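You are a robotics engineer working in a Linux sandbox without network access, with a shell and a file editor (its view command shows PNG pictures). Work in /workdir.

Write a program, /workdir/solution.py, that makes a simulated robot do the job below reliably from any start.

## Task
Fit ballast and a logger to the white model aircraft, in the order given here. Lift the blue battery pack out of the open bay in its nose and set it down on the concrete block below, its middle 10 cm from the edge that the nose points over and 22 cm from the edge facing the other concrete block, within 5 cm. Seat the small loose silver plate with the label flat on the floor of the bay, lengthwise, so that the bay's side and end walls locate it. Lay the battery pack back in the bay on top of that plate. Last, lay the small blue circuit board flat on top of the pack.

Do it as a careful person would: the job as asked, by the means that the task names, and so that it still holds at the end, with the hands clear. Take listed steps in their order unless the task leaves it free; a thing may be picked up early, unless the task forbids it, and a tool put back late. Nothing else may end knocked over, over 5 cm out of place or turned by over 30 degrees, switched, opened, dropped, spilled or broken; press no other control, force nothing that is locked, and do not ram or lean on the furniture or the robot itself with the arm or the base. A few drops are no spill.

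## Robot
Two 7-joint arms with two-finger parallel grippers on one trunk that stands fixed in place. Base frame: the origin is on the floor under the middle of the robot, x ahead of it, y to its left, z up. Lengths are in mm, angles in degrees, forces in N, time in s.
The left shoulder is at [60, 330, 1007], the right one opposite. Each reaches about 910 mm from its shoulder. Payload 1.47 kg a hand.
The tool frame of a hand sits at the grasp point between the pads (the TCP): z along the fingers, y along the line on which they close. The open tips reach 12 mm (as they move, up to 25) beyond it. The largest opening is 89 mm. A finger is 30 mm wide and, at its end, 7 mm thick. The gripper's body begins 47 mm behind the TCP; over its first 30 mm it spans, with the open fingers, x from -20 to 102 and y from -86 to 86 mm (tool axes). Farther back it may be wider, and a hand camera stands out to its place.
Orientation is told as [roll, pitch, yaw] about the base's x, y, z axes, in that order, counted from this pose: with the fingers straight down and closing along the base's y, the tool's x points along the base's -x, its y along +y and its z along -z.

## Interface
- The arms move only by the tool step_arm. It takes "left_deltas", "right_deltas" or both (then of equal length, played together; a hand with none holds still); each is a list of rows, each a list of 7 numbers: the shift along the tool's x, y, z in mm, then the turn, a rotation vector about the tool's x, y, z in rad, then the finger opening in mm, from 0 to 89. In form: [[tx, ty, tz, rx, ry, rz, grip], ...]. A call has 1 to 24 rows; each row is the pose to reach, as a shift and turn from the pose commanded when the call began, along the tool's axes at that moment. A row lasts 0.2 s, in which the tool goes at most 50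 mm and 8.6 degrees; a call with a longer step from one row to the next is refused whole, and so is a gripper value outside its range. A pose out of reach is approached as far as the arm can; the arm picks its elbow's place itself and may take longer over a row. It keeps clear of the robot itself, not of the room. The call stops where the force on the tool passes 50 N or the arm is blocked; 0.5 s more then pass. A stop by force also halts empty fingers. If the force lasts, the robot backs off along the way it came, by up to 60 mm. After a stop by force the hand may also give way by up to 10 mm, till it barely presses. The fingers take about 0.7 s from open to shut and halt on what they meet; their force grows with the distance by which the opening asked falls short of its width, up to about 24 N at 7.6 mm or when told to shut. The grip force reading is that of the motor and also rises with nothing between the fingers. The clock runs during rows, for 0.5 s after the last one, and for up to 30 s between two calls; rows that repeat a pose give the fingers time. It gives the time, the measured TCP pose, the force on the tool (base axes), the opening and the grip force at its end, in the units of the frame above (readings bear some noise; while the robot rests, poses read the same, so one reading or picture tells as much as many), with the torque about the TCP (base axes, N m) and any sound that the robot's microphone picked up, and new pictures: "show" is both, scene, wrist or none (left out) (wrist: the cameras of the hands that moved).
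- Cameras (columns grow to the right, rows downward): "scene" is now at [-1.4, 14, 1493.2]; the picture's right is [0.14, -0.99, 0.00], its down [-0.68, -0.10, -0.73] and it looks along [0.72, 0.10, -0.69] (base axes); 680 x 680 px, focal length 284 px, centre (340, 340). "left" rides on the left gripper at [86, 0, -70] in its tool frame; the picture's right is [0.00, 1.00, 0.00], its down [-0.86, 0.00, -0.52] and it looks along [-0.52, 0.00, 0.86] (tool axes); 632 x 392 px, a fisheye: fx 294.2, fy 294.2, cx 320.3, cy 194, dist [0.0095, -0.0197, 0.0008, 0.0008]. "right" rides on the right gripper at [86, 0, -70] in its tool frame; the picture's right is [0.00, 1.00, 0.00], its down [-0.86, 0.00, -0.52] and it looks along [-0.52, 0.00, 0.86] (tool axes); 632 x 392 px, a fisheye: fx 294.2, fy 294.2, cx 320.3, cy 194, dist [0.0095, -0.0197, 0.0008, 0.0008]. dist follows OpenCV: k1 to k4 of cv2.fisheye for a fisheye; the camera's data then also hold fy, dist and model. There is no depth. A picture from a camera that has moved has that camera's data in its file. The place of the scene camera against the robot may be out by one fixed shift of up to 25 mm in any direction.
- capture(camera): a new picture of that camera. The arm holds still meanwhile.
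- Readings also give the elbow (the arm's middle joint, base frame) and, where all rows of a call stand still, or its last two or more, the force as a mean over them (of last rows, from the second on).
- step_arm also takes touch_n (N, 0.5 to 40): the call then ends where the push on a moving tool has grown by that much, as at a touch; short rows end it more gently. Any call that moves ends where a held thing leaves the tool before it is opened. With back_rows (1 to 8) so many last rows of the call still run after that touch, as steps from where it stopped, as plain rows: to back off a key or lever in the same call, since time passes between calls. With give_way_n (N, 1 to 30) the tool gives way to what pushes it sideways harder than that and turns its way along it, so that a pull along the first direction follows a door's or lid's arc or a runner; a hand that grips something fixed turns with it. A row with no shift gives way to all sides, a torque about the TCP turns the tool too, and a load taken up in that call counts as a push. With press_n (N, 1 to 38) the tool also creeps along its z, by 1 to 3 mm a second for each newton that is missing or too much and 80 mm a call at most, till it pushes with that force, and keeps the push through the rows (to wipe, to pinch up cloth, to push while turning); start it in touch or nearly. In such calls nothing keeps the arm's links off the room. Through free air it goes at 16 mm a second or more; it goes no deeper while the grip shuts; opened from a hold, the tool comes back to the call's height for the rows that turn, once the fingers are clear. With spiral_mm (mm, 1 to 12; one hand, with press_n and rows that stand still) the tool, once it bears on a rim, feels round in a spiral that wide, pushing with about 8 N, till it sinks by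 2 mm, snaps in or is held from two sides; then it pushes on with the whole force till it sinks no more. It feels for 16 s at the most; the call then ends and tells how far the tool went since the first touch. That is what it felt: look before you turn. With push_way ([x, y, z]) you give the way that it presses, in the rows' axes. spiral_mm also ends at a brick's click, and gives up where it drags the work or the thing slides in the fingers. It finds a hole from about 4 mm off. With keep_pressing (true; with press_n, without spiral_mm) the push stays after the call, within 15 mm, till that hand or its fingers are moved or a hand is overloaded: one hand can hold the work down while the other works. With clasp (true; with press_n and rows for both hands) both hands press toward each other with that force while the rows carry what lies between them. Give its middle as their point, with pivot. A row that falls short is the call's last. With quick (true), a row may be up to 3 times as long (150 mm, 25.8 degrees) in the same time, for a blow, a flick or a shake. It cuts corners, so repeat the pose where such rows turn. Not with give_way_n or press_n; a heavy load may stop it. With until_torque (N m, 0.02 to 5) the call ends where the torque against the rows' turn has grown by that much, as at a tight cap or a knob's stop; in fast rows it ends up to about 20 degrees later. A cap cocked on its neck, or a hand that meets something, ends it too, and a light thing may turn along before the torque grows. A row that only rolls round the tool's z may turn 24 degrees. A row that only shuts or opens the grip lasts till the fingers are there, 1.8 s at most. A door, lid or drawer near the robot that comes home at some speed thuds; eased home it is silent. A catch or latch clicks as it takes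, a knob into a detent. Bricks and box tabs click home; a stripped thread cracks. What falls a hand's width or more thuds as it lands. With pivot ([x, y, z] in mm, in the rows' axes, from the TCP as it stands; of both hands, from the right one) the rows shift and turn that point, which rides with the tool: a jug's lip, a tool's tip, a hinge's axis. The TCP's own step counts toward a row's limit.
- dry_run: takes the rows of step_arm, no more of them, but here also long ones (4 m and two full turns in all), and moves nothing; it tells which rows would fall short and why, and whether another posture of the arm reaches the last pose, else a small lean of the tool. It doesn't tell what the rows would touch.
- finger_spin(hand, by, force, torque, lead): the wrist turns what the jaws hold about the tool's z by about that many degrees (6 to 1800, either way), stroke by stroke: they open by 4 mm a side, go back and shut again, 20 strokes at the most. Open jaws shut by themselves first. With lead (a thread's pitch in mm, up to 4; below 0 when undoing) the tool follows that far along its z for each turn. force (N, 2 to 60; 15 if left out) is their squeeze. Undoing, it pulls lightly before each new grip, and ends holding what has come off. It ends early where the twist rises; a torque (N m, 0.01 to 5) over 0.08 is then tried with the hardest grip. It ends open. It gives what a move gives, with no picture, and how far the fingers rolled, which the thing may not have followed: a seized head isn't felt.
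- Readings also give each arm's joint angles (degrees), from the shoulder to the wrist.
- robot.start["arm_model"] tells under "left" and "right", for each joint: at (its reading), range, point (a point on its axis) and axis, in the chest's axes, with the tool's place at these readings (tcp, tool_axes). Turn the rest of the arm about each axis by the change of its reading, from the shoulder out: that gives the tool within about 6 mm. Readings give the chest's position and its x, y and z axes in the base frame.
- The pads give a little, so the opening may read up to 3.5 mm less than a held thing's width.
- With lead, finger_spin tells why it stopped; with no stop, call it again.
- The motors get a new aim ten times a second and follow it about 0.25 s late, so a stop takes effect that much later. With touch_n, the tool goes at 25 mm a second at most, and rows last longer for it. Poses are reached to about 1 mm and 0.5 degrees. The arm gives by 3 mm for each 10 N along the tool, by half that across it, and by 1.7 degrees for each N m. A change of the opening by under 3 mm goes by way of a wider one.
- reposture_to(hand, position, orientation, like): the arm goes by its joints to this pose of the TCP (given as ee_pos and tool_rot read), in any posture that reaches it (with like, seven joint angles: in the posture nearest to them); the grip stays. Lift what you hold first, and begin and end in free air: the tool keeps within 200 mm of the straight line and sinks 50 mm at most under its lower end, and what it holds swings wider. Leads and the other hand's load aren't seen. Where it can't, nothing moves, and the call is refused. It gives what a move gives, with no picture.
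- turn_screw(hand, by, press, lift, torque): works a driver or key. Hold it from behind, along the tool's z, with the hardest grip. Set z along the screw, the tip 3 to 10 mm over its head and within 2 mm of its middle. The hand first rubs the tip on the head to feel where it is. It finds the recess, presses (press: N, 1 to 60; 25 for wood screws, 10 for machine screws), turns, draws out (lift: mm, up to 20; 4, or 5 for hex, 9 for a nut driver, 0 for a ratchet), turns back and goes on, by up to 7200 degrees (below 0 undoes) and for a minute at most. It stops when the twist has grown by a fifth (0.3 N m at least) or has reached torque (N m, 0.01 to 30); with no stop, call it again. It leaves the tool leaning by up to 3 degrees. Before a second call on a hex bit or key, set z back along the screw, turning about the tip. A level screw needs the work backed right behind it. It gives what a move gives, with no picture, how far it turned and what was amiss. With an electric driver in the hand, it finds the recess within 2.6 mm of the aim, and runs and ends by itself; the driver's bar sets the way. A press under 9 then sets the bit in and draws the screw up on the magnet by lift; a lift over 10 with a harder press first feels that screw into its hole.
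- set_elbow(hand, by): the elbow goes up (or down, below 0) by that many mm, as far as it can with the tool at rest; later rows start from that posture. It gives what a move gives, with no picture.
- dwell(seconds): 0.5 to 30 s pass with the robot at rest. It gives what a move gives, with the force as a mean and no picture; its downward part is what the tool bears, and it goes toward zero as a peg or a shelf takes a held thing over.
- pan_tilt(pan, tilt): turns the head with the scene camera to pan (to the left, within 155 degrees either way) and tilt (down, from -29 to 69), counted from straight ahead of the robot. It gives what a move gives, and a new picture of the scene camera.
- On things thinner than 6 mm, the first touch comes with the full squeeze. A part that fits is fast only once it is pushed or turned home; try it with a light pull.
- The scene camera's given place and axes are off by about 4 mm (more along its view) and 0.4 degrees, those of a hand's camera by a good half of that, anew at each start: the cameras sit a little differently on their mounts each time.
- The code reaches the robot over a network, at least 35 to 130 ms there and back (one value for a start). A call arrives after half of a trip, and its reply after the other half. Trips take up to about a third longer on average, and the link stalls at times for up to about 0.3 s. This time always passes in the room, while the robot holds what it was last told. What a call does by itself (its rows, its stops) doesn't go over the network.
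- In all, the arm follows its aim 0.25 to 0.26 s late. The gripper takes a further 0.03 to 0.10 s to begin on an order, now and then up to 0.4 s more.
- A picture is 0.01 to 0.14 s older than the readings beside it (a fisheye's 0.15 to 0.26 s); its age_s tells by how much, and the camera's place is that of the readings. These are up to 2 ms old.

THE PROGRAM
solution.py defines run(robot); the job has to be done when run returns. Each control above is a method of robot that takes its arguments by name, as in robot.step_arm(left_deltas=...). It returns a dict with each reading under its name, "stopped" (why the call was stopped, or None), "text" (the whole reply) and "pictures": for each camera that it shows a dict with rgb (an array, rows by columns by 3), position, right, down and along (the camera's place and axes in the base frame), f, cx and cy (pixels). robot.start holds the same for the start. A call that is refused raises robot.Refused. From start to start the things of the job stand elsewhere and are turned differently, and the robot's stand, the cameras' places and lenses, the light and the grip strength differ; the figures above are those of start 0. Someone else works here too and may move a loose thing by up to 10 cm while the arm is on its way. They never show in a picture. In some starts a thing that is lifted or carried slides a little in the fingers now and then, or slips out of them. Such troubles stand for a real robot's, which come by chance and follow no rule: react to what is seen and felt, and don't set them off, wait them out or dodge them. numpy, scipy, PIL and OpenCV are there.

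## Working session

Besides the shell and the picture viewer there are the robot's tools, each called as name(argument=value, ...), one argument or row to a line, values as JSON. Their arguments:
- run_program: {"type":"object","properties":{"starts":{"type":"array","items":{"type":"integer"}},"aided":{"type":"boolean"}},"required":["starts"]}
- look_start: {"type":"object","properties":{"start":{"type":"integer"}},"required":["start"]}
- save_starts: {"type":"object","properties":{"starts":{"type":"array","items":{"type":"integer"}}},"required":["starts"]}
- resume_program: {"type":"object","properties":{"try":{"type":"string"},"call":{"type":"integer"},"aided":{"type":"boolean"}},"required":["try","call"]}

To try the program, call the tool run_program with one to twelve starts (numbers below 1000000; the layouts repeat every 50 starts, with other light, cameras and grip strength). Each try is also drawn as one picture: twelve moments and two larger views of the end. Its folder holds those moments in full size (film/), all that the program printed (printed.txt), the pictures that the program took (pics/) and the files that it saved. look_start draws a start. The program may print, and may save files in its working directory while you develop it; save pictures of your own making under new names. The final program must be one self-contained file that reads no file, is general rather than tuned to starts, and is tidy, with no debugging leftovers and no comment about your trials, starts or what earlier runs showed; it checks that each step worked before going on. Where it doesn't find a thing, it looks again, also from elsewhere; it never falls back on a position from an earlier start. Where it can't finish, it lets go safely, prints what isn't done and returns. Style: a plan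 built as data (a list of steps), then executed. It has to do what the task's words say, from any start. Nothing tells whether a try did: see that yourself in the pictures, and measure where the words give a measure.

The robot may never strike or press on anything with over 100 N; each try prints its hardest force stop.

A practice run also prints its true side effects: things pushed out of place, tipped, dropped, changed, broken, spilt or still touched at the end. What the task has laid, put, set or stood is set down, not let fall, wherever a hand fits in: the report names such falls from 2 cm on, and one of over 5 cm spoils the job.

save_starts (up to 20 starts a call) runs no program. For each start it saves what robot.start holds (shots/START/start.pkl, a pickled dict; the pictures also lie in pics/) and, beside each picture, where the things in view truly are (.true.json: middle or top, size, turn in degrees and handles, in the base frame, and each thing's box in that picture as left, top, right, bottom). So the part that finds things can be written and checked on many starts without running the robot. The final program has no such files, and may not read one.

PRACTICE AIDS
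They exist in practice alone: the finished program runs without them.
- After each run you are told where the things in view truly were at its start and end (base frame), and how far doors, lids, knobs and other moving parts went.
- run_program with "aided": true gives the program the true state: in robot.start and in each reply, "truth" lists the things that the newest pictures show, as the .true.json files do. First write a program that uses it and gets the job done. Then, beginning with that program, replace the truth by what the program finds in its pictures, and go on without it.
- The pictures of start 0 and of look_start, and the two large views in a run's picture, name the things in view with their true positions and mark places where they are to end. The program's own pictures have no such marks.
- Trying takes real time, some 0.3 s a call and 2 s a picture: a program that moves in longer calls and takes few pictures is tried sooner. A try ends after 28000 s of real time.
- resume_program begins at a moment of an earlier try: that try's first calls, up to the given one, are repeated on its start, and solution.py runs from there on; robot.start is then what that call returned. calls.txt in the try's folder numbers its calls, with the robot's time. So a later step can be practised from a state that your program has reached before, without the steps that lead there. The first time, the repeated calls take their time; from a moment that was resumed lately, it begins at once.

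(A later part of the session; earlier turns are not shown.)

```bash
cd /workdir; cat src/d_arm.py src/z_debug.py
```

```text
# ---------------------------------------------------------------- the arm

class Arm:
    """One arm: its readings, its moves, its hand camera and a model that foresees its posture."""

    def __init__(self, robot, side):
        self.robot, self.side, self.reading = robot, side, robot.start
        model, chest = robot.start["arm_model"][side], np.array(robot.start["chest position"])
        self.model_joints, self.limits = np.array(model["at"]), np.array(model["range"])
        self.model_points, self.model_axes = model["point"] + chest, unit(np.array(model["axis"]))
        self.model_tool = self.aim = self.tool
        self.opening = WIDE_OPEN
        self.loaded = False
        camera = np.eye(4)
        camera[:3] = np.transpose([robot.start["pictures"][side][key]
                                   for key in ("right", "down", "along", "position")])
        self.mount = advance(pose(), *difference(self.tool, camera))
        self.open_pictures = [robot.start["pictures"][side]]

    @property
    def tool(self):
        return pose(*self.reading[self.side + "_ee_pos"], *self.reading[self.side + "_tool_rot"]) @ FINGERS_DOWN

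    @property
    def joints(self):
        return np.array(self.reading[self.side + "_joint angles"], float)

    @property
    def width(self):
        return self.reading[self.side + "_grip_width"]

    # ---- model

    def chain(self, joints):
        """The tool's pose, and a point on each joint's axis and that axis."""
        turns = Rotation.from_rotvec(self.model_axes * np.radians(joints - self.model_joints)[:, None])
        frame, points, axes = np.eye(4), [], []
        for turn, point, axis in zip(turns.as_matrix(), self.model_points, self.model_axes):
            points.append(apply(frame, point))
            axes.append(frame[:3, :3] @ axis)
            step = pose(*(point - turn @ point))
            step[:3, :3] = turn
            frame = frame @ step
        return frame @ self.model_tool, np.array(points), np.array(axes)

    def solve(self, joints, target):
        """The joints that the least motion brings to the target, or None if it is out of reach."""
        for _ in range(20):
            tool, points, axes = self.chain(joints)
            shift, turn = difference(tool, target)
            miss = np.r_[tool[:3, :3] @ shift / 300, tool[:3, :3] @ turn]
            if norm(miss) < 0.002:
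                within = (joints > self.limits[:, 0] + 10) & (joints < self.limits[:, 1] - 10)
                return joints if within.all() and joints[3] > 38 else None
            jacobian = np.vstack([np.cross(axes, tool[:3, 3] - points).T / 300, axes.T])
            change = jacobian.T @ np.linalg.solve(jacobian @ jacobian.T + 1e-4 * np.eye(6), miss)
            joints = joints + np.degrees(change) * min(1, 0.3 / np.abs(change).max())
        return None

    def spheres(self, joints):
        """Centres and radii of spheres that cover the arm from the elbow to the knuckles."""
        tool, points, axes = self.chain(joints)
        elbow, wrist = points[3], points[4]
        forearm = axes[4] * np.sign(axes[4] @ (elbow - wrist))
        hand = apply(tool, [(0, 0, -247), (0, 0, -95), (97, 0, -88), (45, 0, -130), (0, 55, -65), (0, -55, -65)])
        links = [(elbow, elbow + 60 * axes[3], 50),
                 (elbow + 60 * axes[3], wrist + 260 * forearm + 40 * axes[3], 48),
                 (wrist + 260 * forearm, wrist + 110 * forearm, 45),
                 (wrist + 100 * forearm + 35 * axes[5], wrist + 60 * axes[5], 43),
                 (wrist, hand[0], 48), (hand[0], hand[1], 48), (hand[2], hand[3], 28), (hand[4], hand[5], 24)]
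        return (np.vstack([np.linspace(start, end, 5) for start, end, _ in links]),
                np.repeat([radius for _, _, radius in links], 5))

    def postures(self, stops):
        """Foresee the joints along straight moves through the stops; ends with None if out of reach."""
        joints = self.joints
        for tool in waypoints([self.aim, *stops], 50, 15):
            joints = self.solve(joints, tool)
            yield joints
            if joints is None:
                return

    # ---- moves

    def move(self, *stops, step=42, opening=None, wait=0, **options):
        """Go straight through the stops at step mm a row. Returns whether a touch ended the move."""
        self.opening = self.opening if opening is None else opening
        stops = stops or [self.aim]
        path = waypoints([self.aim, *stops], step, 8) + [stops[-1]] * wait
        for first in range(0, len(path), 24):
            part = path[first:first + 24]
            rows = [[*np.concatenate(difference(self.aim, tool)).tolist(), float(self.opening)] for tool in part]
            self.reading = self.robot.step_arm(**{self.side + "_deltas": rows}, **options)
            trouble = self.reading["stopped"]
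            if not trouble and norm((part[-1] - self.tool)[:3, 3]) > 20:
                trouble = "the arm fell short"
            self.aim = self.tool if trouble else part[-1]
            if self.loaded and self.width < 1.5:
                self.loaded = False
                raise Setback("the load slipped out of the fingers")
            if trouble and "touch_n" in options and "as was asked" in trouble:
                return True
            if trouble:
                raise Setback(trouble)
        return False

    def feel(self, target, above, below):
        """Come down slowly on the target. Returns how far above it something was touched, or None."""
        self.move(raised(target, above), step=12, wait=1)
        if self.move(raised(target, -below), step=1.5, touch_n=3):
            return self.tool[2, 3] - target[2, 3]
        return None

    def reposture(self, target, like):
        angles = Rotation.from_matrix((target @ FINGERS_DOWN)[:3, :3]).as_euler("xyz", degrees=True)
        self.reading = self.robot.reposture_to(hand=self.side, position=target[:3, 3].tolist(),
                                               orientation=angles.tolist(), like=list(like))
        self.aim = self.tool
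        if self.reading["stopped"]:
            raise Setback(self.reading["stopped"])

    # ---- camera

    def look(self, held_boxes=()):
        """A picture taken once the arm is still. The hand and what it holds count as out of sight."""
        self.move(wait=1, show="wrist")
        picture = self.reading["pictures"][self.side]
        if self.opening == WIDE_OPEN:
            self.open_pictures.append(picture)
        hidden = [apply(self.tool, box) for box in (*hand_boxes(self.width), *held_boxes)]
        return View(picture, self.tool @ self.mount, hidden)

    def calibrate(self):
        """Find how the camera sits on the hand from where its pictures show the open fingers."""
        mean = dict(self.open_pictures[0], rgb=np.mean([each["rgb"] for each in self.open_pictures], axis=0))
        fingers, met = fit_edges(View(mean, self.mount), finger_edges(self.width), pose(),
                                 (3, 3, 3, 0.3, 0.3, 0.3), reaches=(8, 4, 2, 1))
        if met < 0.6:
            raise Setback("the fingers are not clear in the pictures")
        self.mount = inv(fingers) @ self.mount



# ======== development wrapper
import pickle as _pk, sys as _sys, io as _io, builtins as _bi, traceback as _tb
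_LOG=[];_TXT=[];_S={'truth':{},'t':0,'n':0}
def _p(*a): _TXT.append(f"{_S['t']:6.1f} "+' '.join(str(x) for x in a))
def print(*a):
    _p('##',*a)
    if not str(a[0]).startswith('Done'): _bi.print(_S['t'],*a)
def _sh(m): return None if m is None else [round(float(x),1) for x in np.r_[m[:3,3],Rotation.from_matrix(m[:3,:3]).as_euler('xyz',degrees=True)]]
class _Rob:
    def __init__(s,r): s._r=r;s.start=r.start;s.Refused=r.Refused
    def __getattr__(s,n):
        f=getattr(s._r,n)
        def g(**k):
            r=f(**k);_S['t']=r.get('time',_S['t']);_S['n']+=1
            if r.get('pictures'): _S['truth']={t['name']:t for t in r.get('truth',[])}
            h='right' if 'right_deltas' in k or k.get('hand')=='right' else 'left'
            if h+'_ee_pos' in r:
                _p('   .',_S['n'],h[0],r[h+'_ee_pos'],r[h+'_tool_rot'],'w',r[h+'_grip_width'],r[h+'_grip_force'],'F',r[h+'_contact_force'],[int(x) for x in r[h+'_joint angles']],'T' if 'touch_n' in k else '','PIC' if r.get('pictures') else '',(r['stopped'] or '')[:150].replace('the force on the tool changed by as much as was asked','touch').split('; the commanded')[0],*[l for l in r['text'].split('\n') if 'sound' in l or 'heard' in l or 'microphone' in l])
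            return r
        return g
_find,_best,_fit,_fb=find,best_match,fit_edges,find_block
def best_match(*a,**k):
    r=_best(*a,**k);_S['score']=round(r[1],2);return r
def fit_edges(view,edges,*a,**k):
    r=_fit(view,edges,*a,**k);_S['met']=round(r[1],2)
    if edges[0][3]=='dark': _p('calib',_sh(r[0]),_S['met'])
    return r
def find_block(v,l):
    r=_fb(v,l);_p('block',_sh(r),_S['score'],None if r is None else _sh(r@pose(-100,-220)));return r
def find(view,thing,guess,radius,*a,**k):
    _S['met']=None
    r=_find(view,thing,guess,radius,*a,**k)
    t=_S['truth'].get('shim' if 'plate' in thing.name else thing.name)
    who=_sys._getframe(1).f_code.co_name
    if who=='spot': who=_sys._getframe(2).f_code.co_name.replace('<genexpr>','locate')+str(int(radius))
    c=None if r is None else _sh(r@pose(z=thing.size[2]/2))
    _p('find',who,'v',getattr(view,'id',None),thing.name,c,'s',_S['score'],'m',_S['met'],*(('true',t['centre'],t['yaw'],t['tilt']) if t else ()),*(('ERR',np.round(np.array(c[:3])-t['centre'],1)) if t and c else ()))
    if hasattr(view,'id'): _LOG[view.id]['finds'].append((who,thing.name,guess,radius,a,k,r))
    return r
_look=Arm.look
def _lk(s,*a,**k):
    v=_look(s,*a,**k);v.id=len(_LOG)
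    p=dict(v.picture);p['rgb']=cv2.imencode('.png',p['rgb'])[1]
    _LOG.append(dict(picture=p,camera=v.camera,tool=s.tool,width=s.width,held=a,load=s.loaded or None,truth=_S['truth'],t=_S['t'],finds=[]));return v
Arm.look=_lk
_cg=Job.choose_grip
def _cgw(s,*a,**k):
    g=_cg(s,*a,**k);_p(g[0],[n for n,v in globals().items() if v is g[1]]);return g
Job.choose_grip=_cgw
_feel=Arm.feel
def _fw(s,t,a,b):
    r=_feel(s,t,a,b);_p('feel',_sys._getframe(1).f_code.co_name,_sh(t),'err',None if r is None else round(r,1),'xy',np.round((s.tool-t)[:2,3],1).tolist());return r
Arm.feel=_fw
_run=run
def run(robot):
    try: _run(_Rob(robot))
    except Exception: print(_tb.format_exc())
    open('log.txt','w').write('\n'.join(_TXT)+'\n');_pk.dump(_LOG,open('views.pkl','wb'))
```

```bash
cd /workdir; cat src/e_job.py
```

```text
# ---------------------------------------------------------------- places and grips

BAY, BLOCK = "bay", "block"


@dataclass(frozen=True, eq=False)
class Place:
    ground: object          # what it lies on: the bay, the block or the pack
    middle: np.ndarray      # the pose there that a thing should have
    play: tuple             # how far off it may end along x, y and z
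    support: tuple = (np.inf, np.inf)   # length and width of the face that bears it
    around: float = 0       # how much higher the surroundings of that face are
    dip: float = 0          # how far the thing is tilted to the nose as it is let go
    via: object = None      # a place where a thing from the block is first taken in a better grip


PARKING = Place(BLOCK, pose(-100, -220), (33, 33, 8))
HANDY_SPOT = Place(BLOCK, pose(-110, -110), (60, 60, 12))
# On the ground only the very tips get hold of the plate. Across the pack the pads reach round its ends.
ACROSS_PACK = Place(PACK, pose(z=PACK.size[2], yaw=90), (12, 20, 6), PACK.size[:2], -PACK.size[2])
# The bay has room for the plate and one finger, so that end goes in first.
BAY_FLOOR = Place(BAY, pose(), (10, 3.5, 4), BAY_SIZE[:2], BAY_SIZE[2], dip=10, via=ACROSS_PACK)
ON_PLATE = Place(BAY, pose(z=PLATE.size[2]), (4.5, 3.5, 2.4), BAY_SIZE[:2], BAY_SIZE[2] - PLATE.size[2])
ON_PACK = Place(PACK, pose(1.5, 0, PACK.size[2]), (8, 5, 6), PACK.size[:2], -PACK.size[2])


@dataclass(frozen=True)
class Grip:
    turn: float             # of the hand against the thing: 0 or 180 across it, 90 or 270 along it
    lean: float
    shift: float            # along the pads, off the thing's middle
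    width: float
    gap: float              # between each open finger and the thing

    @property
    def opening(self):
        return self.width + 2 * self.gap

    @property
    def across(self):
        return self.turn % 180 == 0

    def tool(self, tips):
        """The tool's pose in the thing's frame, with the tips' lowest corner at that height."""
        low_corner = 15 * np.sin(np.radians(self.lean))
        return (pose(yaw=self.turn) @ pose(self.shift, 0, tips + low_corner, pitch=self.lean)
                @ FINGERS_DOWN @ pose(z=-tip_length(self.width)))

    def room(self, points):
        """How near points in the thing's frame come to the ground that the fingers sweep."""
        local = apply(inv(pose(yaw=self.turn) @ pose(self.shift)), points)[:, :2]
        return box_distance(local, (FINGER_WIDTH / 2, self.opening / 2 + FINGER_THICKNESS)).min(initial=99)


def levelled(frame):
    return pose(*frame[:3, 3], yaw=heading(frame))


def box_of(thing, frame, margin):
    length, width, height = thing.size
    x, y = length / 2 + margin, width / 2 + margin
    return apply(frame, corners((-x, x), (-y, y), (0, height)))


def underside(thing):
    return corners(*(np.linspace(-0.5, 0.5, 15) * size for size in thing.size[:2]), [0])


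def finger_tips(opening):
    pad, back = opening / 2, opening / 2 + FINGER_THICKNESS
    return corners((-15, 15), (-back, -pad - 3, -pad, pad, pad + 3, back), [tip_length(opening)])


# ---------------------------------------------------------------- the job

ATTEMPTS = 10
CRUISE = 65                 # least height of the TCP over block or bay on level moves
CLEARANCE = 12              # the least room between the arm and an obstacle
GRID = (250, 2)             # half size in cells and cell size of the map of the block's top
FUMBLES = ((0, 0), (0, 1.5), (0, -1.5), (-2.5, 0), (2.5, 0), (-1, 3), (-1, -3))     # offsets tried at a place

RIGHT_REST = pose(280, -420, 1280) @ FINGERS_DOWN
LOOKOUTS = [pose(x, y, 1200, pitch=30, yaw=150) @ FINGERS_DOWN
            for x, y in ((520, 80), (480, -60), (540, 220), (400, 80))]
ELBOW_INWARD = (100, 60, -128, 97, 72, 96, -42)


class Job:
    def __init__(self, robot):
        self.arm, self.idle_arm = Arm(robot, "left"), Arm(robot, "right")
        self.seen = {}          # bay, block or thing: where it was last seen or put
        self.held = self.grip = self.in_hand = self.bound_for = None
        self.clutter = np.zeros((2 * GRID[0] + 1,) * 2, bool)

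    @property
    def bay(self):
        return self.seen[BAY]

    @property
    def block(self):
        return self.seen[BLOCK]

    def level_of(self, frame):
        return BAY if frame[2, 3] > self.bay[2, 3] - 40 else BLOCK

    def height_of(self, frame):
        return frame[2, 3] - self.seen[self.level_of(frame)][2, 3]

    def correct_level(self, level, error):
        """A touch tells heights better than the camera: shift all that is known on that level."""
        self.seen = {name: raised(frame, error * (self.level_of(frame) == level)) for name, frame in self.seen.items()}

    def lies_at(self, frame, place):
        local = inv(self.seen[place.ground] @ place.middle) @ frame
        lengthwise = place.ground == BLOCK or abs(wrap(heading(local), 180)) < 8
        return lengthwise and tilt(local) < 5 and (np.abs(local[:3, 3]) < place.play).all()

    # ---- getting about

    def swing(self, tool):
        """How far the hand is turned from its usual heading, with the camera toward the tail."""
        return wrap(heading(tool @ FINGERS_DOWN) - heading(self.bay))

    def cruising(self, tool):
        return raised(tool, max(0, CRUISE - self.height_of(tool)))

    def in_shaft(self, height, lean, x=0, y=0, swing=0):
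        above_bay = height - self.bay[2, 3]
        return self.bay @ pose(SHAFT[0] + x, SHAFT[1] + y, above_bay, pitch=lean, yaw=swing) @ FINGERS_DOWN

    def route(self, start, target):
        """Stops that lead to the target: level moves at cruising height, and the shaft between."""
        ends = [self.cruising(start), self.cruising(target)]
        if self.level_of(start) != self.level_of(target):
            ends[1:1] = [self.in_shaft(end[2, 3], tilt(end @ FINGERS_DOWN), swing=self.swing(end) / 2) for end in ends]
        return ends + [target]

    def clearance(self, joints):
        centres, radii = self.arm.spheres(joints)
        return min((box_distance(apply(inv(self.bay @ frame), centres), half) - radii).min()
                   for frame, half in OBSTACLES.values())

    def can_visit(self, *targets):
        """Whether the arm gets to these poses in turn and keeps off the obstacles all the way."""
        if any(abs(self.swing(target) - 15) > 140 for target in targets):
            return False
        stops = [stop for leg in zip((self.arm.aim, *targets), targets) for stop in self.route(*leg)]
        least = min(CLEARANCE, self.clearance(self.arm.joints) - 5)
        return all(joints is not None and self.clearance(joints) > least for joints in self.arm.postures(stops))

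    def rise(self):
        if self.height_of(self.arm.aim) < CRUISE - 5:
            self.arm.move(self.cruising(self.arm.aim), step=12)

    def travel(self, target, opening=None):
        self.rise()
        if not self.can_visit(target):
            raise Setback("there is no clear way for the arm")
        # Each stop is given twice, so that the arm cuts no corner.
        self.arm.move(*np.repeat(self.route(self.arm.aim, target)[1:-1], 2, axis=0), opening=opening)

    # ---- looking

    def views(self, level):
        """Views of the bay or of the block's top, from one place after another."""
        if level == BAY:
            posts = [self.bay @ pose(x, y, z, pitch=15) @ FINGERS_DOWN for x, y, z in ((25, 0, 75), (45, 25, 95))]
        else:
            posts = [self.in_shaft(self.block[2, 3] + z, lean, x, y) for x, y, z, lean in
                     ((0, 0, 190, 25), (-30, 50, 110, 10), (10, -90, 80, 25), (-60, 20, 90, 35), (40, 0, 300, 35))]
        for post in posts:
            if self.can_visit(post):
                self.travel(post, WIDE_OPEN)
                yield self.arm.look()

    def note_clutter(self, view):
        """Mark on the map what has a colour and is none of the things of the job."""
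        boxes = [box_of(thing, frame, 3) for thing, frame in self.seen.items()
                 if thing in (PACK, BOARD) and self.level_of(frame) == BLOCK]
        maps = view.flat(self.block, *GRID)
        unknown = View(view.picture, view.camera, boxes).flat(self.block, *GRID)["sight"] == 1
        self.clutter = np.where(maps["sight"] == 1, (np.abs(maps["blue"]) > 0.18) & unknown, self.clutter)

    def clutter_near(self, frame, thing):
        """Points within a hand's reach of the frame that are taken up by other things on the block."""
        rows, columns = np.nonzero(self.clutter)
        points = np.vstack([apply(self.block, np.c_[columns - GRID[0], rows - GRID[0], 0 * rows] * GRID[1]),
                            *(apply(self.seen[other], underside(other)) for other in (PACK, PLATE, BOARD)
                              if other is not thing and other in self.seen)])
        near = (norm(points - frame[:3, 3], axis=1) < 140) & (self.height_of(frame) < 15)
        return points[near & (self.level_of(frame) == BLOCK)]

    def spot(self, view, thing, level):
        """Look for the thing in a view of a level, first where it was last. Returns whether it is seen."""
        guesses = [(self.bay @ pose(z=BAY_SIZE[2]), 70, ANYHOW) if level == BAY
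                   else (self.block @ pose(-130, -160), 230, LYING)]
        if thing in self.seen and self.level_of(self.seen[thing]) == level:
            guesses.insert(0, (levelled(self.seen[thing]), 15, ANYHOW if (thing, level) == (PACK, BAY) else LYING))
        for guess, radius, freedom in guesses:
            found = find(view, thing, guess, radius, freedom=freedom)
            if found is not None:
                if freedom is LYING:
                    found[2, 3] = guess[2, 3]
                if abs(wrap(heading(found) - heading(guess))) > 90:
                    found = found @ pose(yaw=180)
                self.seen[thing] = found
                if level == BLOCK:
                    self.note_clutter(view)
                return True
        return False

    def locate(self, thing):
        """Look for the thing, first on the level where it was last and then on the other."""
        was_upper = thing in self.seen and self.level_of(self.seen[thing]) == BAY
        for level in (BAY, BLOCK) if was_upper else (BLOCK, BAY):
            if any(self.spot(view, thing, level) for view in self.views(level)):
                return self.seen[thing]
        raise GiveUp(f"the {thing.name} is nowhere in sight")

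    # ---- where to let go

    def free_spots(self, thing, grip, place):
        """Poses on the block, near the middle of the place, with room for the thing and the hand."""
        middle = self.block @ place.middle
        points = self.clutter_near(middle, thing)
        offsets = np.linspace(-0.75, 0.75, 7) * place.play[0]
        ranked = []
        for x, y, swing in product(offsets, offsets, range(-90, 106, 15)):
            turn = swing - grip.turn
            goal = pose(*apply(middle, (x, y, 0)), yaw=heading(self.bay) + turn)
            local = apply(inv(goal), points)
            room = min(box_distance(local[:, :2], np.divide(thing.size[:2], 2)).min(initial=99),
                       grip.room(local), Grip(0, 0, 0, thing.size[1], 7).room(local))
            if room > 4:
                ranked.append((np.hypot(x, y) + 2 * max(0, 18 - room) + abs(wrap(turn, 180)) / 6, goal))
        return [goal for _, goal in sorted(ranked, key=lambda entry: entry[0])]

    def release_pose(self, thing, grip, in_hand, place, *via):
        """A reachable pose of the tool in which the thing or a finger just rests on the place, or None."""
        ground = self.seen[place.ground]
        if place.ground == BLOCK:
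            tools = [goal @ inv(in_hand) for goal in self.free_spots(thing, grip, place)]
        else:
            make_room = -FINGER_THICKNESS / 2 if place.dip and not grip.across else 0
            goal = levelled(ground) @ place.middle @ pose(make_room, pitch=place.dip)
            tools = sorted((goal @ pose(yaw=yaw) @ inv(in_hand) for yaw in (0, 180)),
                           key=lambda tool: abs(self.swing(tool) - 15))
        lowest = np.vstack([apply(in_hand, underside(thing)), finger_tips(grip.width)])
        for tool in tools:
            local = apply(inv(levelled(ground)) @ tool, lowest)
            beside = (2 * np.abs(local[:, :2]) > place.support).any(axis=1)
            tool = raised(tool, (place.middle[2, 3] + place.around * beside - local[:, 2]).max())
            if self.can_visit(*via, tool):
                return tool
        return None

    # ---- picking up

    def ground_under(self, frame):
        """How far above a thing's underside the finger tips meet the block or the walls of the bay."""
        return BAY_SIZE[2] * (self.level_of(frame) == BAY) - self.height_of(frame)

    def grips(self, thing):
        """The grips that have room for the fingers, the plainest first."""
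        frame = levelled(self.seen[thing])
        points = apply(inv(frame), self.clutter_near(frame, thing))
        ranked = []
        for turn, shift in product((0, 180, 90, 270), (0, -7, 7, -14, 14)):
            width = thing.size[1] if turn % 180 == 0 else thing.size[0]
            if self.level_of(frame) == BLOCK and self.height_of(frame) > 15 and turn % 180 == 0:
                continue
            swing = abs(self.swing(frame @ pose(yaw=turn) @ FINGERS_DOWN) - 15)
            gaps = [gap for gap in ((3,) if self.level_of(frame) == BAY else (7, 5, 3, 2))
                    if Grip(turn, 0, shift, width, gap).room(points) > 2]
            ranked += [(lean + abs(shift) + (7 - gap) ** 2 + swing / 20, Grip(turn, lean, shift, width, gap))
                       for gap in gaps[:1] for lean in (0, 5, 10, 15, 20, 30, 40)]
        return [grip for _, grip in sorted(ranked, key=lambda entry: entry[0])]

    def choose_grip(self, thing, place):
        """A grip, and the place to which it brings the thing: the one asked for, or one on the way."""
        frame = levelled(self.seen[thing])
        tips = max(thing.tips, self.ground_under(frame))
        on_block = self.level_of(frame) == BLOCK and self.height_of(frame) < 15
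        grips = self.grips(thing)
        for stop in filter(None, (place.via if on_block else None, place, HANDY_SPOT)):
            for grip in grips:
                tool = frame @ grip.tool(tips)
                if self.can_visit(tool) and self.release_pose(thing, grip, inv(grip.tool(tips)), stop, tool) is not None:
                    return grip, stop
        raise Setback(f"there is no way to grip the {thing.name}")

    def hover(self, thing, place):
        """Come over the thing and look at it again, until it lies where the hand expects it."""
        for _ in range(3):
            expected = levelled(self.seen[thing])
            grip, self.bound_for = self.choose_grip(thing, place)
            self.travel(self.cruising(expected @ grip.tool(0)), grip.opening)
            if not self.spot(self.arm.look(), thing, self.level_of(expected)):
                break
            found = levelled(self.seen[thing])
            shift, turn = difference(expected, found)
            points = apply(inv(found), self.clutter_near(found, thing))
            if norm(shift[:2]) < 8 and norm(turn) < 0.15 and grip.room(points) > 0:
                return found, grip
        raise Setback(f"the {thing.name} is no longer where it was")

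    def pick_up(self, thing, place):
        arm = self.arm
        frame, grip = self.hover(thing, place)
        ground = self.ground_under(frame)
        tips = max(thing.tips, ground)
        # The tips come out further as the fingers close.
        stretch = (tip_length(grip.width) - tip_length(grip.opening)) * np.cos(np.radians(grip.lean))
        tool = raised(frame @ grip.tool(tips), -stretch)
        error = arm.feel(tool, max(thing.size[2] - tips, 0) + 7, 6 if tips == ground else 0)
        if error is not None and error > 3:
            raise Setback(f"a finger came down on something beside the {thing.name}")
        if error is not None and tips == ground and self.level_of(frame) == BLOCK:
            self.correct_level(BLOCK, error)
        arm.move(raised(tool, (error or 0) + stretch - 0.7))
        arm.move(opening=0, wait=1)
        if abs(arm.width - grip.width) > 3.5:
            arm.move(opening=grip.opening + 6, wait=1)
            raise Setback(f"the fingers missed the {thing.name}")
        arm.loaded, self.held, self.grip = True, thing, grip
        self.in_hand = inv(grip.tool(tips))
        self.in_hand[[0, 2], 3] = (inv(arm.tool) @ self.seen[thing])[[0, 2], 3]

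    # ---- setting down

    def check_hold(self):
        """See how the thing now sits in the fingers: it may have slid or swung between the pads."""
        view = self.arm.look()
        view.channels["sight"][:] = 1
        freedom = (8, 1, 5, 0.5, 4, 1) if self.grip.across else (1, 8, 5, 4, 0.5, 1)
        found = find(view, self.held, self.arm.tool @ self.in_hand, 25, [0], freedom)
        if found is not None:
            self.in_hand = inv(self.arm.tool) @ found

    def aim_at(self, place):
        tool = self.release_pose(self.held, self.grip, self.in_hand, place)
        if tool is None:
            raise Setback(f"there is no way to set the {self.held.name} down")
        return tool

    def set_down(self):
        """Set the load down where it is bound for. If that fails, it will be put on the block."""
        arm, thing = self.arm, self.held
        place, self.bound_for = self.bound_for, HANDY_SPOT
        self.travel(self.cruising(self.aim_at(place)))
        self.check_hold()
        tool, ground = self.aim_at(place), self.seen[place.ground]
        for offset in FUMBLES:
            error = arm.feel(pose(*ground[:2, :2] @ offset) @ tool, max(place.around, 4) + 5, place.play[2] + 4)
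            if error is None or abs(error) < place.play[2]:
                break
        if error is None or abs(error) >= place.play[2]:
            raise Setback(f"the {thing.name} did not come to rest at the right height")
        if place is PARKING:
            self.correct_level(BLOCK, error)
        self.seen[thing] = levelled(arm.tool @ self.in_hand)
        self.seen[thing][2, 3] = (self.seen[place.ground] @ place.middle)[2, 3]
        arm.loaded = False
        arm.move(opening=self.grip.width + 4, wait=2)

    def feels_seated(self, thing):
        """Press lightly on the thing; the height of the touch tells whether it lies flat in the bay."""
        tool = self.seen[thing] @ pose(yaw=heading(self.bay) - heading(self.seen[thing])) @ Grip(0, 12, 0, 0, 0).tool(0)
        tool = raised(tool, thing.size[2] - self.height_of(self.seen[thing]))
        self.travel(self.cruising(tool), opening=0)
        error = self.arm.feel(tool, 14, 7)
        return error is not None and abs(error) < 2.5

    # ---- the steps of the plan

    def make_ready(self):
        self.idle_arm.move(RIGHT_REST)
        self.arm.reposture(LOOKOUTS[0], ELBOW_INWARD)
        if np.abs(self.arm.joints - ELBOW_INWARD).max() > 25:
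            raise Setback("the elbow did not swing inward")

    def find_aircraft(self):
        """The pack shows where the bay is; the nose is the end that points toward the robot."""
        for lookout in LOOKOUTS:
            self.arm.move(lookout)
            pack = find_from_afar(self.arm.look(), PACK)
            if pack is not None:
                break
        else:
            raise GiveUp("the battery pack is nowhere in sight")
        self.seen[PACK] = self.seen[BAY] = levelled(pack) @ pose(yaw=0 if pack[:2, 0] @ pack[:2, 3] < 0 else 180)
        self.seen[BAY] = levelled(self.locate(PACK))
        self.arm.calibrate()
        self.seen[BAY] = levelled(self.locate(PACK))

    def find_block(self):
        """The size of the board in the picture tells how far below the block's top lies."""
        for x, y in ((0, 0), (40, 50), (-30, 40)):
            self.travel(self.in_shaft(self.bay[2, 3] + CRUISE, 25, x, y))
            view = self.arm.look()
            board = find_from_afar(view, BOARD)
            if board is None:
                continue
            block = find_block(view, self.bay @ pose(*SHAFT, board[2, 3] - self.bay[2, 3]))
            if block is not None:
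                self.seen[BLOCK], self.seen[BOARD] = block, board
                return
        raise GiveUp("the block with the circuit board is nowhere in sight")

    def survey_block(self):
        """See from near by how high the block is and what lies on it."""
        for index, view in enumerate(self.views(BLOCK)):
            if index == 0 and (board := find_from_afar(view, BOARD)) is not None:
                self.correct_level(BLOCK, self.height_of(board))
                self.seen[BOARD] = board
            self.note_clutter(view)
            if self.spot(view, PLATE, BLOCK):
                return
        raise Setback("the plate is not seen on the block")

    def transfer(self, thing, place):
        """Bring the thing to the place, and end only when it is seen to lie there."""
        for _ in range(4):
            if not self.arm.loaded:
                if self.lies_at(self.locate(thing), place):
                    return
                self.pick_up(thing, place)
            self.set_down()
        raise Setback(f"the {thing.name} does not lie as it should")

    def seat(self, thing, place):
        self.transfer(thing, place)
        if not self.feels_seated(thing):
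            self.pick_up(thing, place)
            raise Setback(f"the {thing.name} did not feel seated")

    def withdraw(self):
        self.travel(self.in_shaft(self.bay[2, 3] + 150, 25, 60), WIDE_OPEN)

    def let_go(self):
        """After a failure: put what is held on the block and get the hand clear."""
        if self.arm.loaded:
            self.bound_for = HANDY_SPOT
            self.set_down()
        if BAY in self.seen:
            self.withdraw()


PLAN = [
    ("bring the arms into their working postures", Job.make_ready),
    ("find the aircraft's bay", Job.find_aircraft),
    ("find the concrete block", Job.find_block),
    ("see what lies on the block", Job.survey_block),
    ("set the battery pack down on the block", Job.transfer, PACK, PARKING),
    ("seat the plate on the floor of the bay", Job.seat, PLATE, BAY_FLOOR),
    ("lay the battery pack on the plate", Job.transfer, PACK, ON_PLATE),
    ("lay the circuit board on the pack", Job.transfer, BOARD, ON_PACK),
    ("get the hand clear", Job.withdraw),
]


def attempt(robot, action, *arguments):
    """Carry out a step, again after each setback. Returns whether it worked."""
    for _ in range(ATTEMPTS):
        try:
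            action(*arguments)
            return True
        except (Setback, robot.Refused) as setback:
            print("Setback:", setback)
        except GiveUp as reason:
            print("Cannot go on:", reason)
            break
    return False


def run(robot):
    job = Job(robot)
    for index, (title, action, *arguments) in enumerate(PLAN):
        if not attempt(robot, action, job, *arguments):
            attempt(robot, job.let_go)
            print("Not done:", "; ".join(step[0] for step in PLAN[index:]))
            return
        print("Done:", title)
```

```bash
cd /workdir; ls runs; cat lg.sh; cat r1.py; cat ev.py; cat hold.py; cat runs/008_start12/printed.txt | cut -c1-400
```

```text
003_start0
004_start0
005_start0
006_start0
007_start1
007_start10
007_start12
007_start14
007_start15
007_start16
007_start20
007_start22
007_start24
007_start25
007_start32
007_start6
008_start0
008_start1
008_start12
008_start16
008_start22
008_start6
# lg.sh folder t0 t1
awk -v a=$2 -v b=$3 '$1>=a && $1<=b' runs/$1/log.txt | grep -v "find_from_afar.*None s" | sed -E 's/ \[(-?[0-9]+, ){6}-?[0-9]+\]//; s/, /,/g; s/ +/ /g' | cut -c1-200
import clean as C, numpy as np, tt
from clean import *
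class R: pass
r=R(); r.start=tt.start(12)
a=Arm(r,'left')
print(a.limits)
for bay in [(699,109),(663,74),(628,39),(663,145),(557,109)]:
  for yaw in (146,236,56):
    out=[]
    for z in (1015,1030,1045,1060,1075,590):
        j=np.array(ELBOW_INWARD,float); 
        T0=LOOKOUTS[0]; T1=pose(500,100,1070,yaw=146,pitch=10)@FINGERS_DOWN
        b=bay if z>900 else (bay[0]-13,bay[1]-46)
        T2=pose(*b,z,yaw=yaw)@FINGERS_DOWN
        def solve(j,t):
            for _ in range(200):
                tool,points,axes=a.chain(j)
                s,tu=difference(tool,t); miss=np.r_[tool[:3,:3]@s/300,tool[:3,:3]@tu]
                if norm(miss)<0.001: return j,0
                J=np.vstack([np.cross(axes,tool[:3,3]-points).T/300,axes.T])
                c=J.T@np.linalg.solve(J@J.T+1e-3*np.eye(6),miss); j=j+np.degrees(c)*min(1,.1/abs(c).max())
            return j,norm(miss)*300
        for A,B in((T0,T1),(T1,T2)):
            s,tu=difference(A,B)
            for p in np.linspace(0,1,10): j,e=solve(j,advance(A,s*p,tu*p))
        out.append((z,int(j[3]),int(j[6]),round(e)))
    print(bay,yaw,out)
print(np.round(a.chain(j)[1]),a.chain(j)[0][:3,3])
import pickle,glob,sys,cv2,numpy as np, clean as C
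from clean import *
NAME={'shim':PLATE,'circuit board':BOARD,'battery pack':PACK}
def views(pat):
    for d in sorted(glob.glob(pat)):
        try: V=pickle.load(open(d+'/views.pkl','rb'))
        except Exception: continue
        for i,v in enumerate(V):
            v['id']=f'{d[5:]}:{i}'
            if i>=2: yield v
def mk(v,hide=True):
    p=dict(v['picture']);p['rgb']=cv2.imdecode(p['rgb'],1)
    return View(p,v['camera'],[apply(v['tool'],b) for b in hand_boxes(v['width'])] if hide else [])
def tf(v,n):
    t=v['truth'].get(n)
    if not t: return None
    c=t['centre'];return pose(c[0],c[1],c[2]-{'shim':2,'circuit board':4 if c[2]<600 else 4.5,'battery pack':11}[n],yaw=t['yaw']-(90 if n=='battery pack' else 0))
S={}
_b,_f=C.best_match,C.fit_edges
def b(*a,**k):
    r=_b(*a,**k);S['s']=r[1];S['m']=0;return r
def f(*a,**k):
    r=_f(*a,**k);S['m']=r[1];return r
C.best_match=b;C.fit_edges=f
import pickle,sys,glob,numpy as np
for d in sys.argv[1:]:
    print('==',d)
    for i,v in enumerate(pickle.load(open(d+'/views.pkl','rb'))):
        if v['load'] is None: continue
        T=np.linalg.inv(v['tool'])
        for n in('shim','battery pack','circuit board'):
            t=v['truth'].get(n)
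            if t:
                p=T[:3,:3]@t['centre']+T[:3,3]
                if np.linalg.norm(p)<50: print(i,v['t'],n,np.round(p,1),t['tilt'],v['width'])
67.4 Setback: there is no clear way for the arm
103.2 Setback: there is no way to grip the plate
105.5 Setback: there is no way to grip the plate
107.8 Setback: there is no way to grip the plate
110.1 Setback: there is no way to grip the plate
112.4 Setback: there is no way to grip the plate
114.7 Setback: there is no way to grip the plate
117.0 Setback: there is no way to grip the plate
119.5 Setback: there is no way to grip the plate
121.7 Setback: there is no way to grip the plate
126.0 Not done: seat the plate on the floor of the bay; lay the battery pack on the plate; lay the circuit board on the pack; get the hand clear
```

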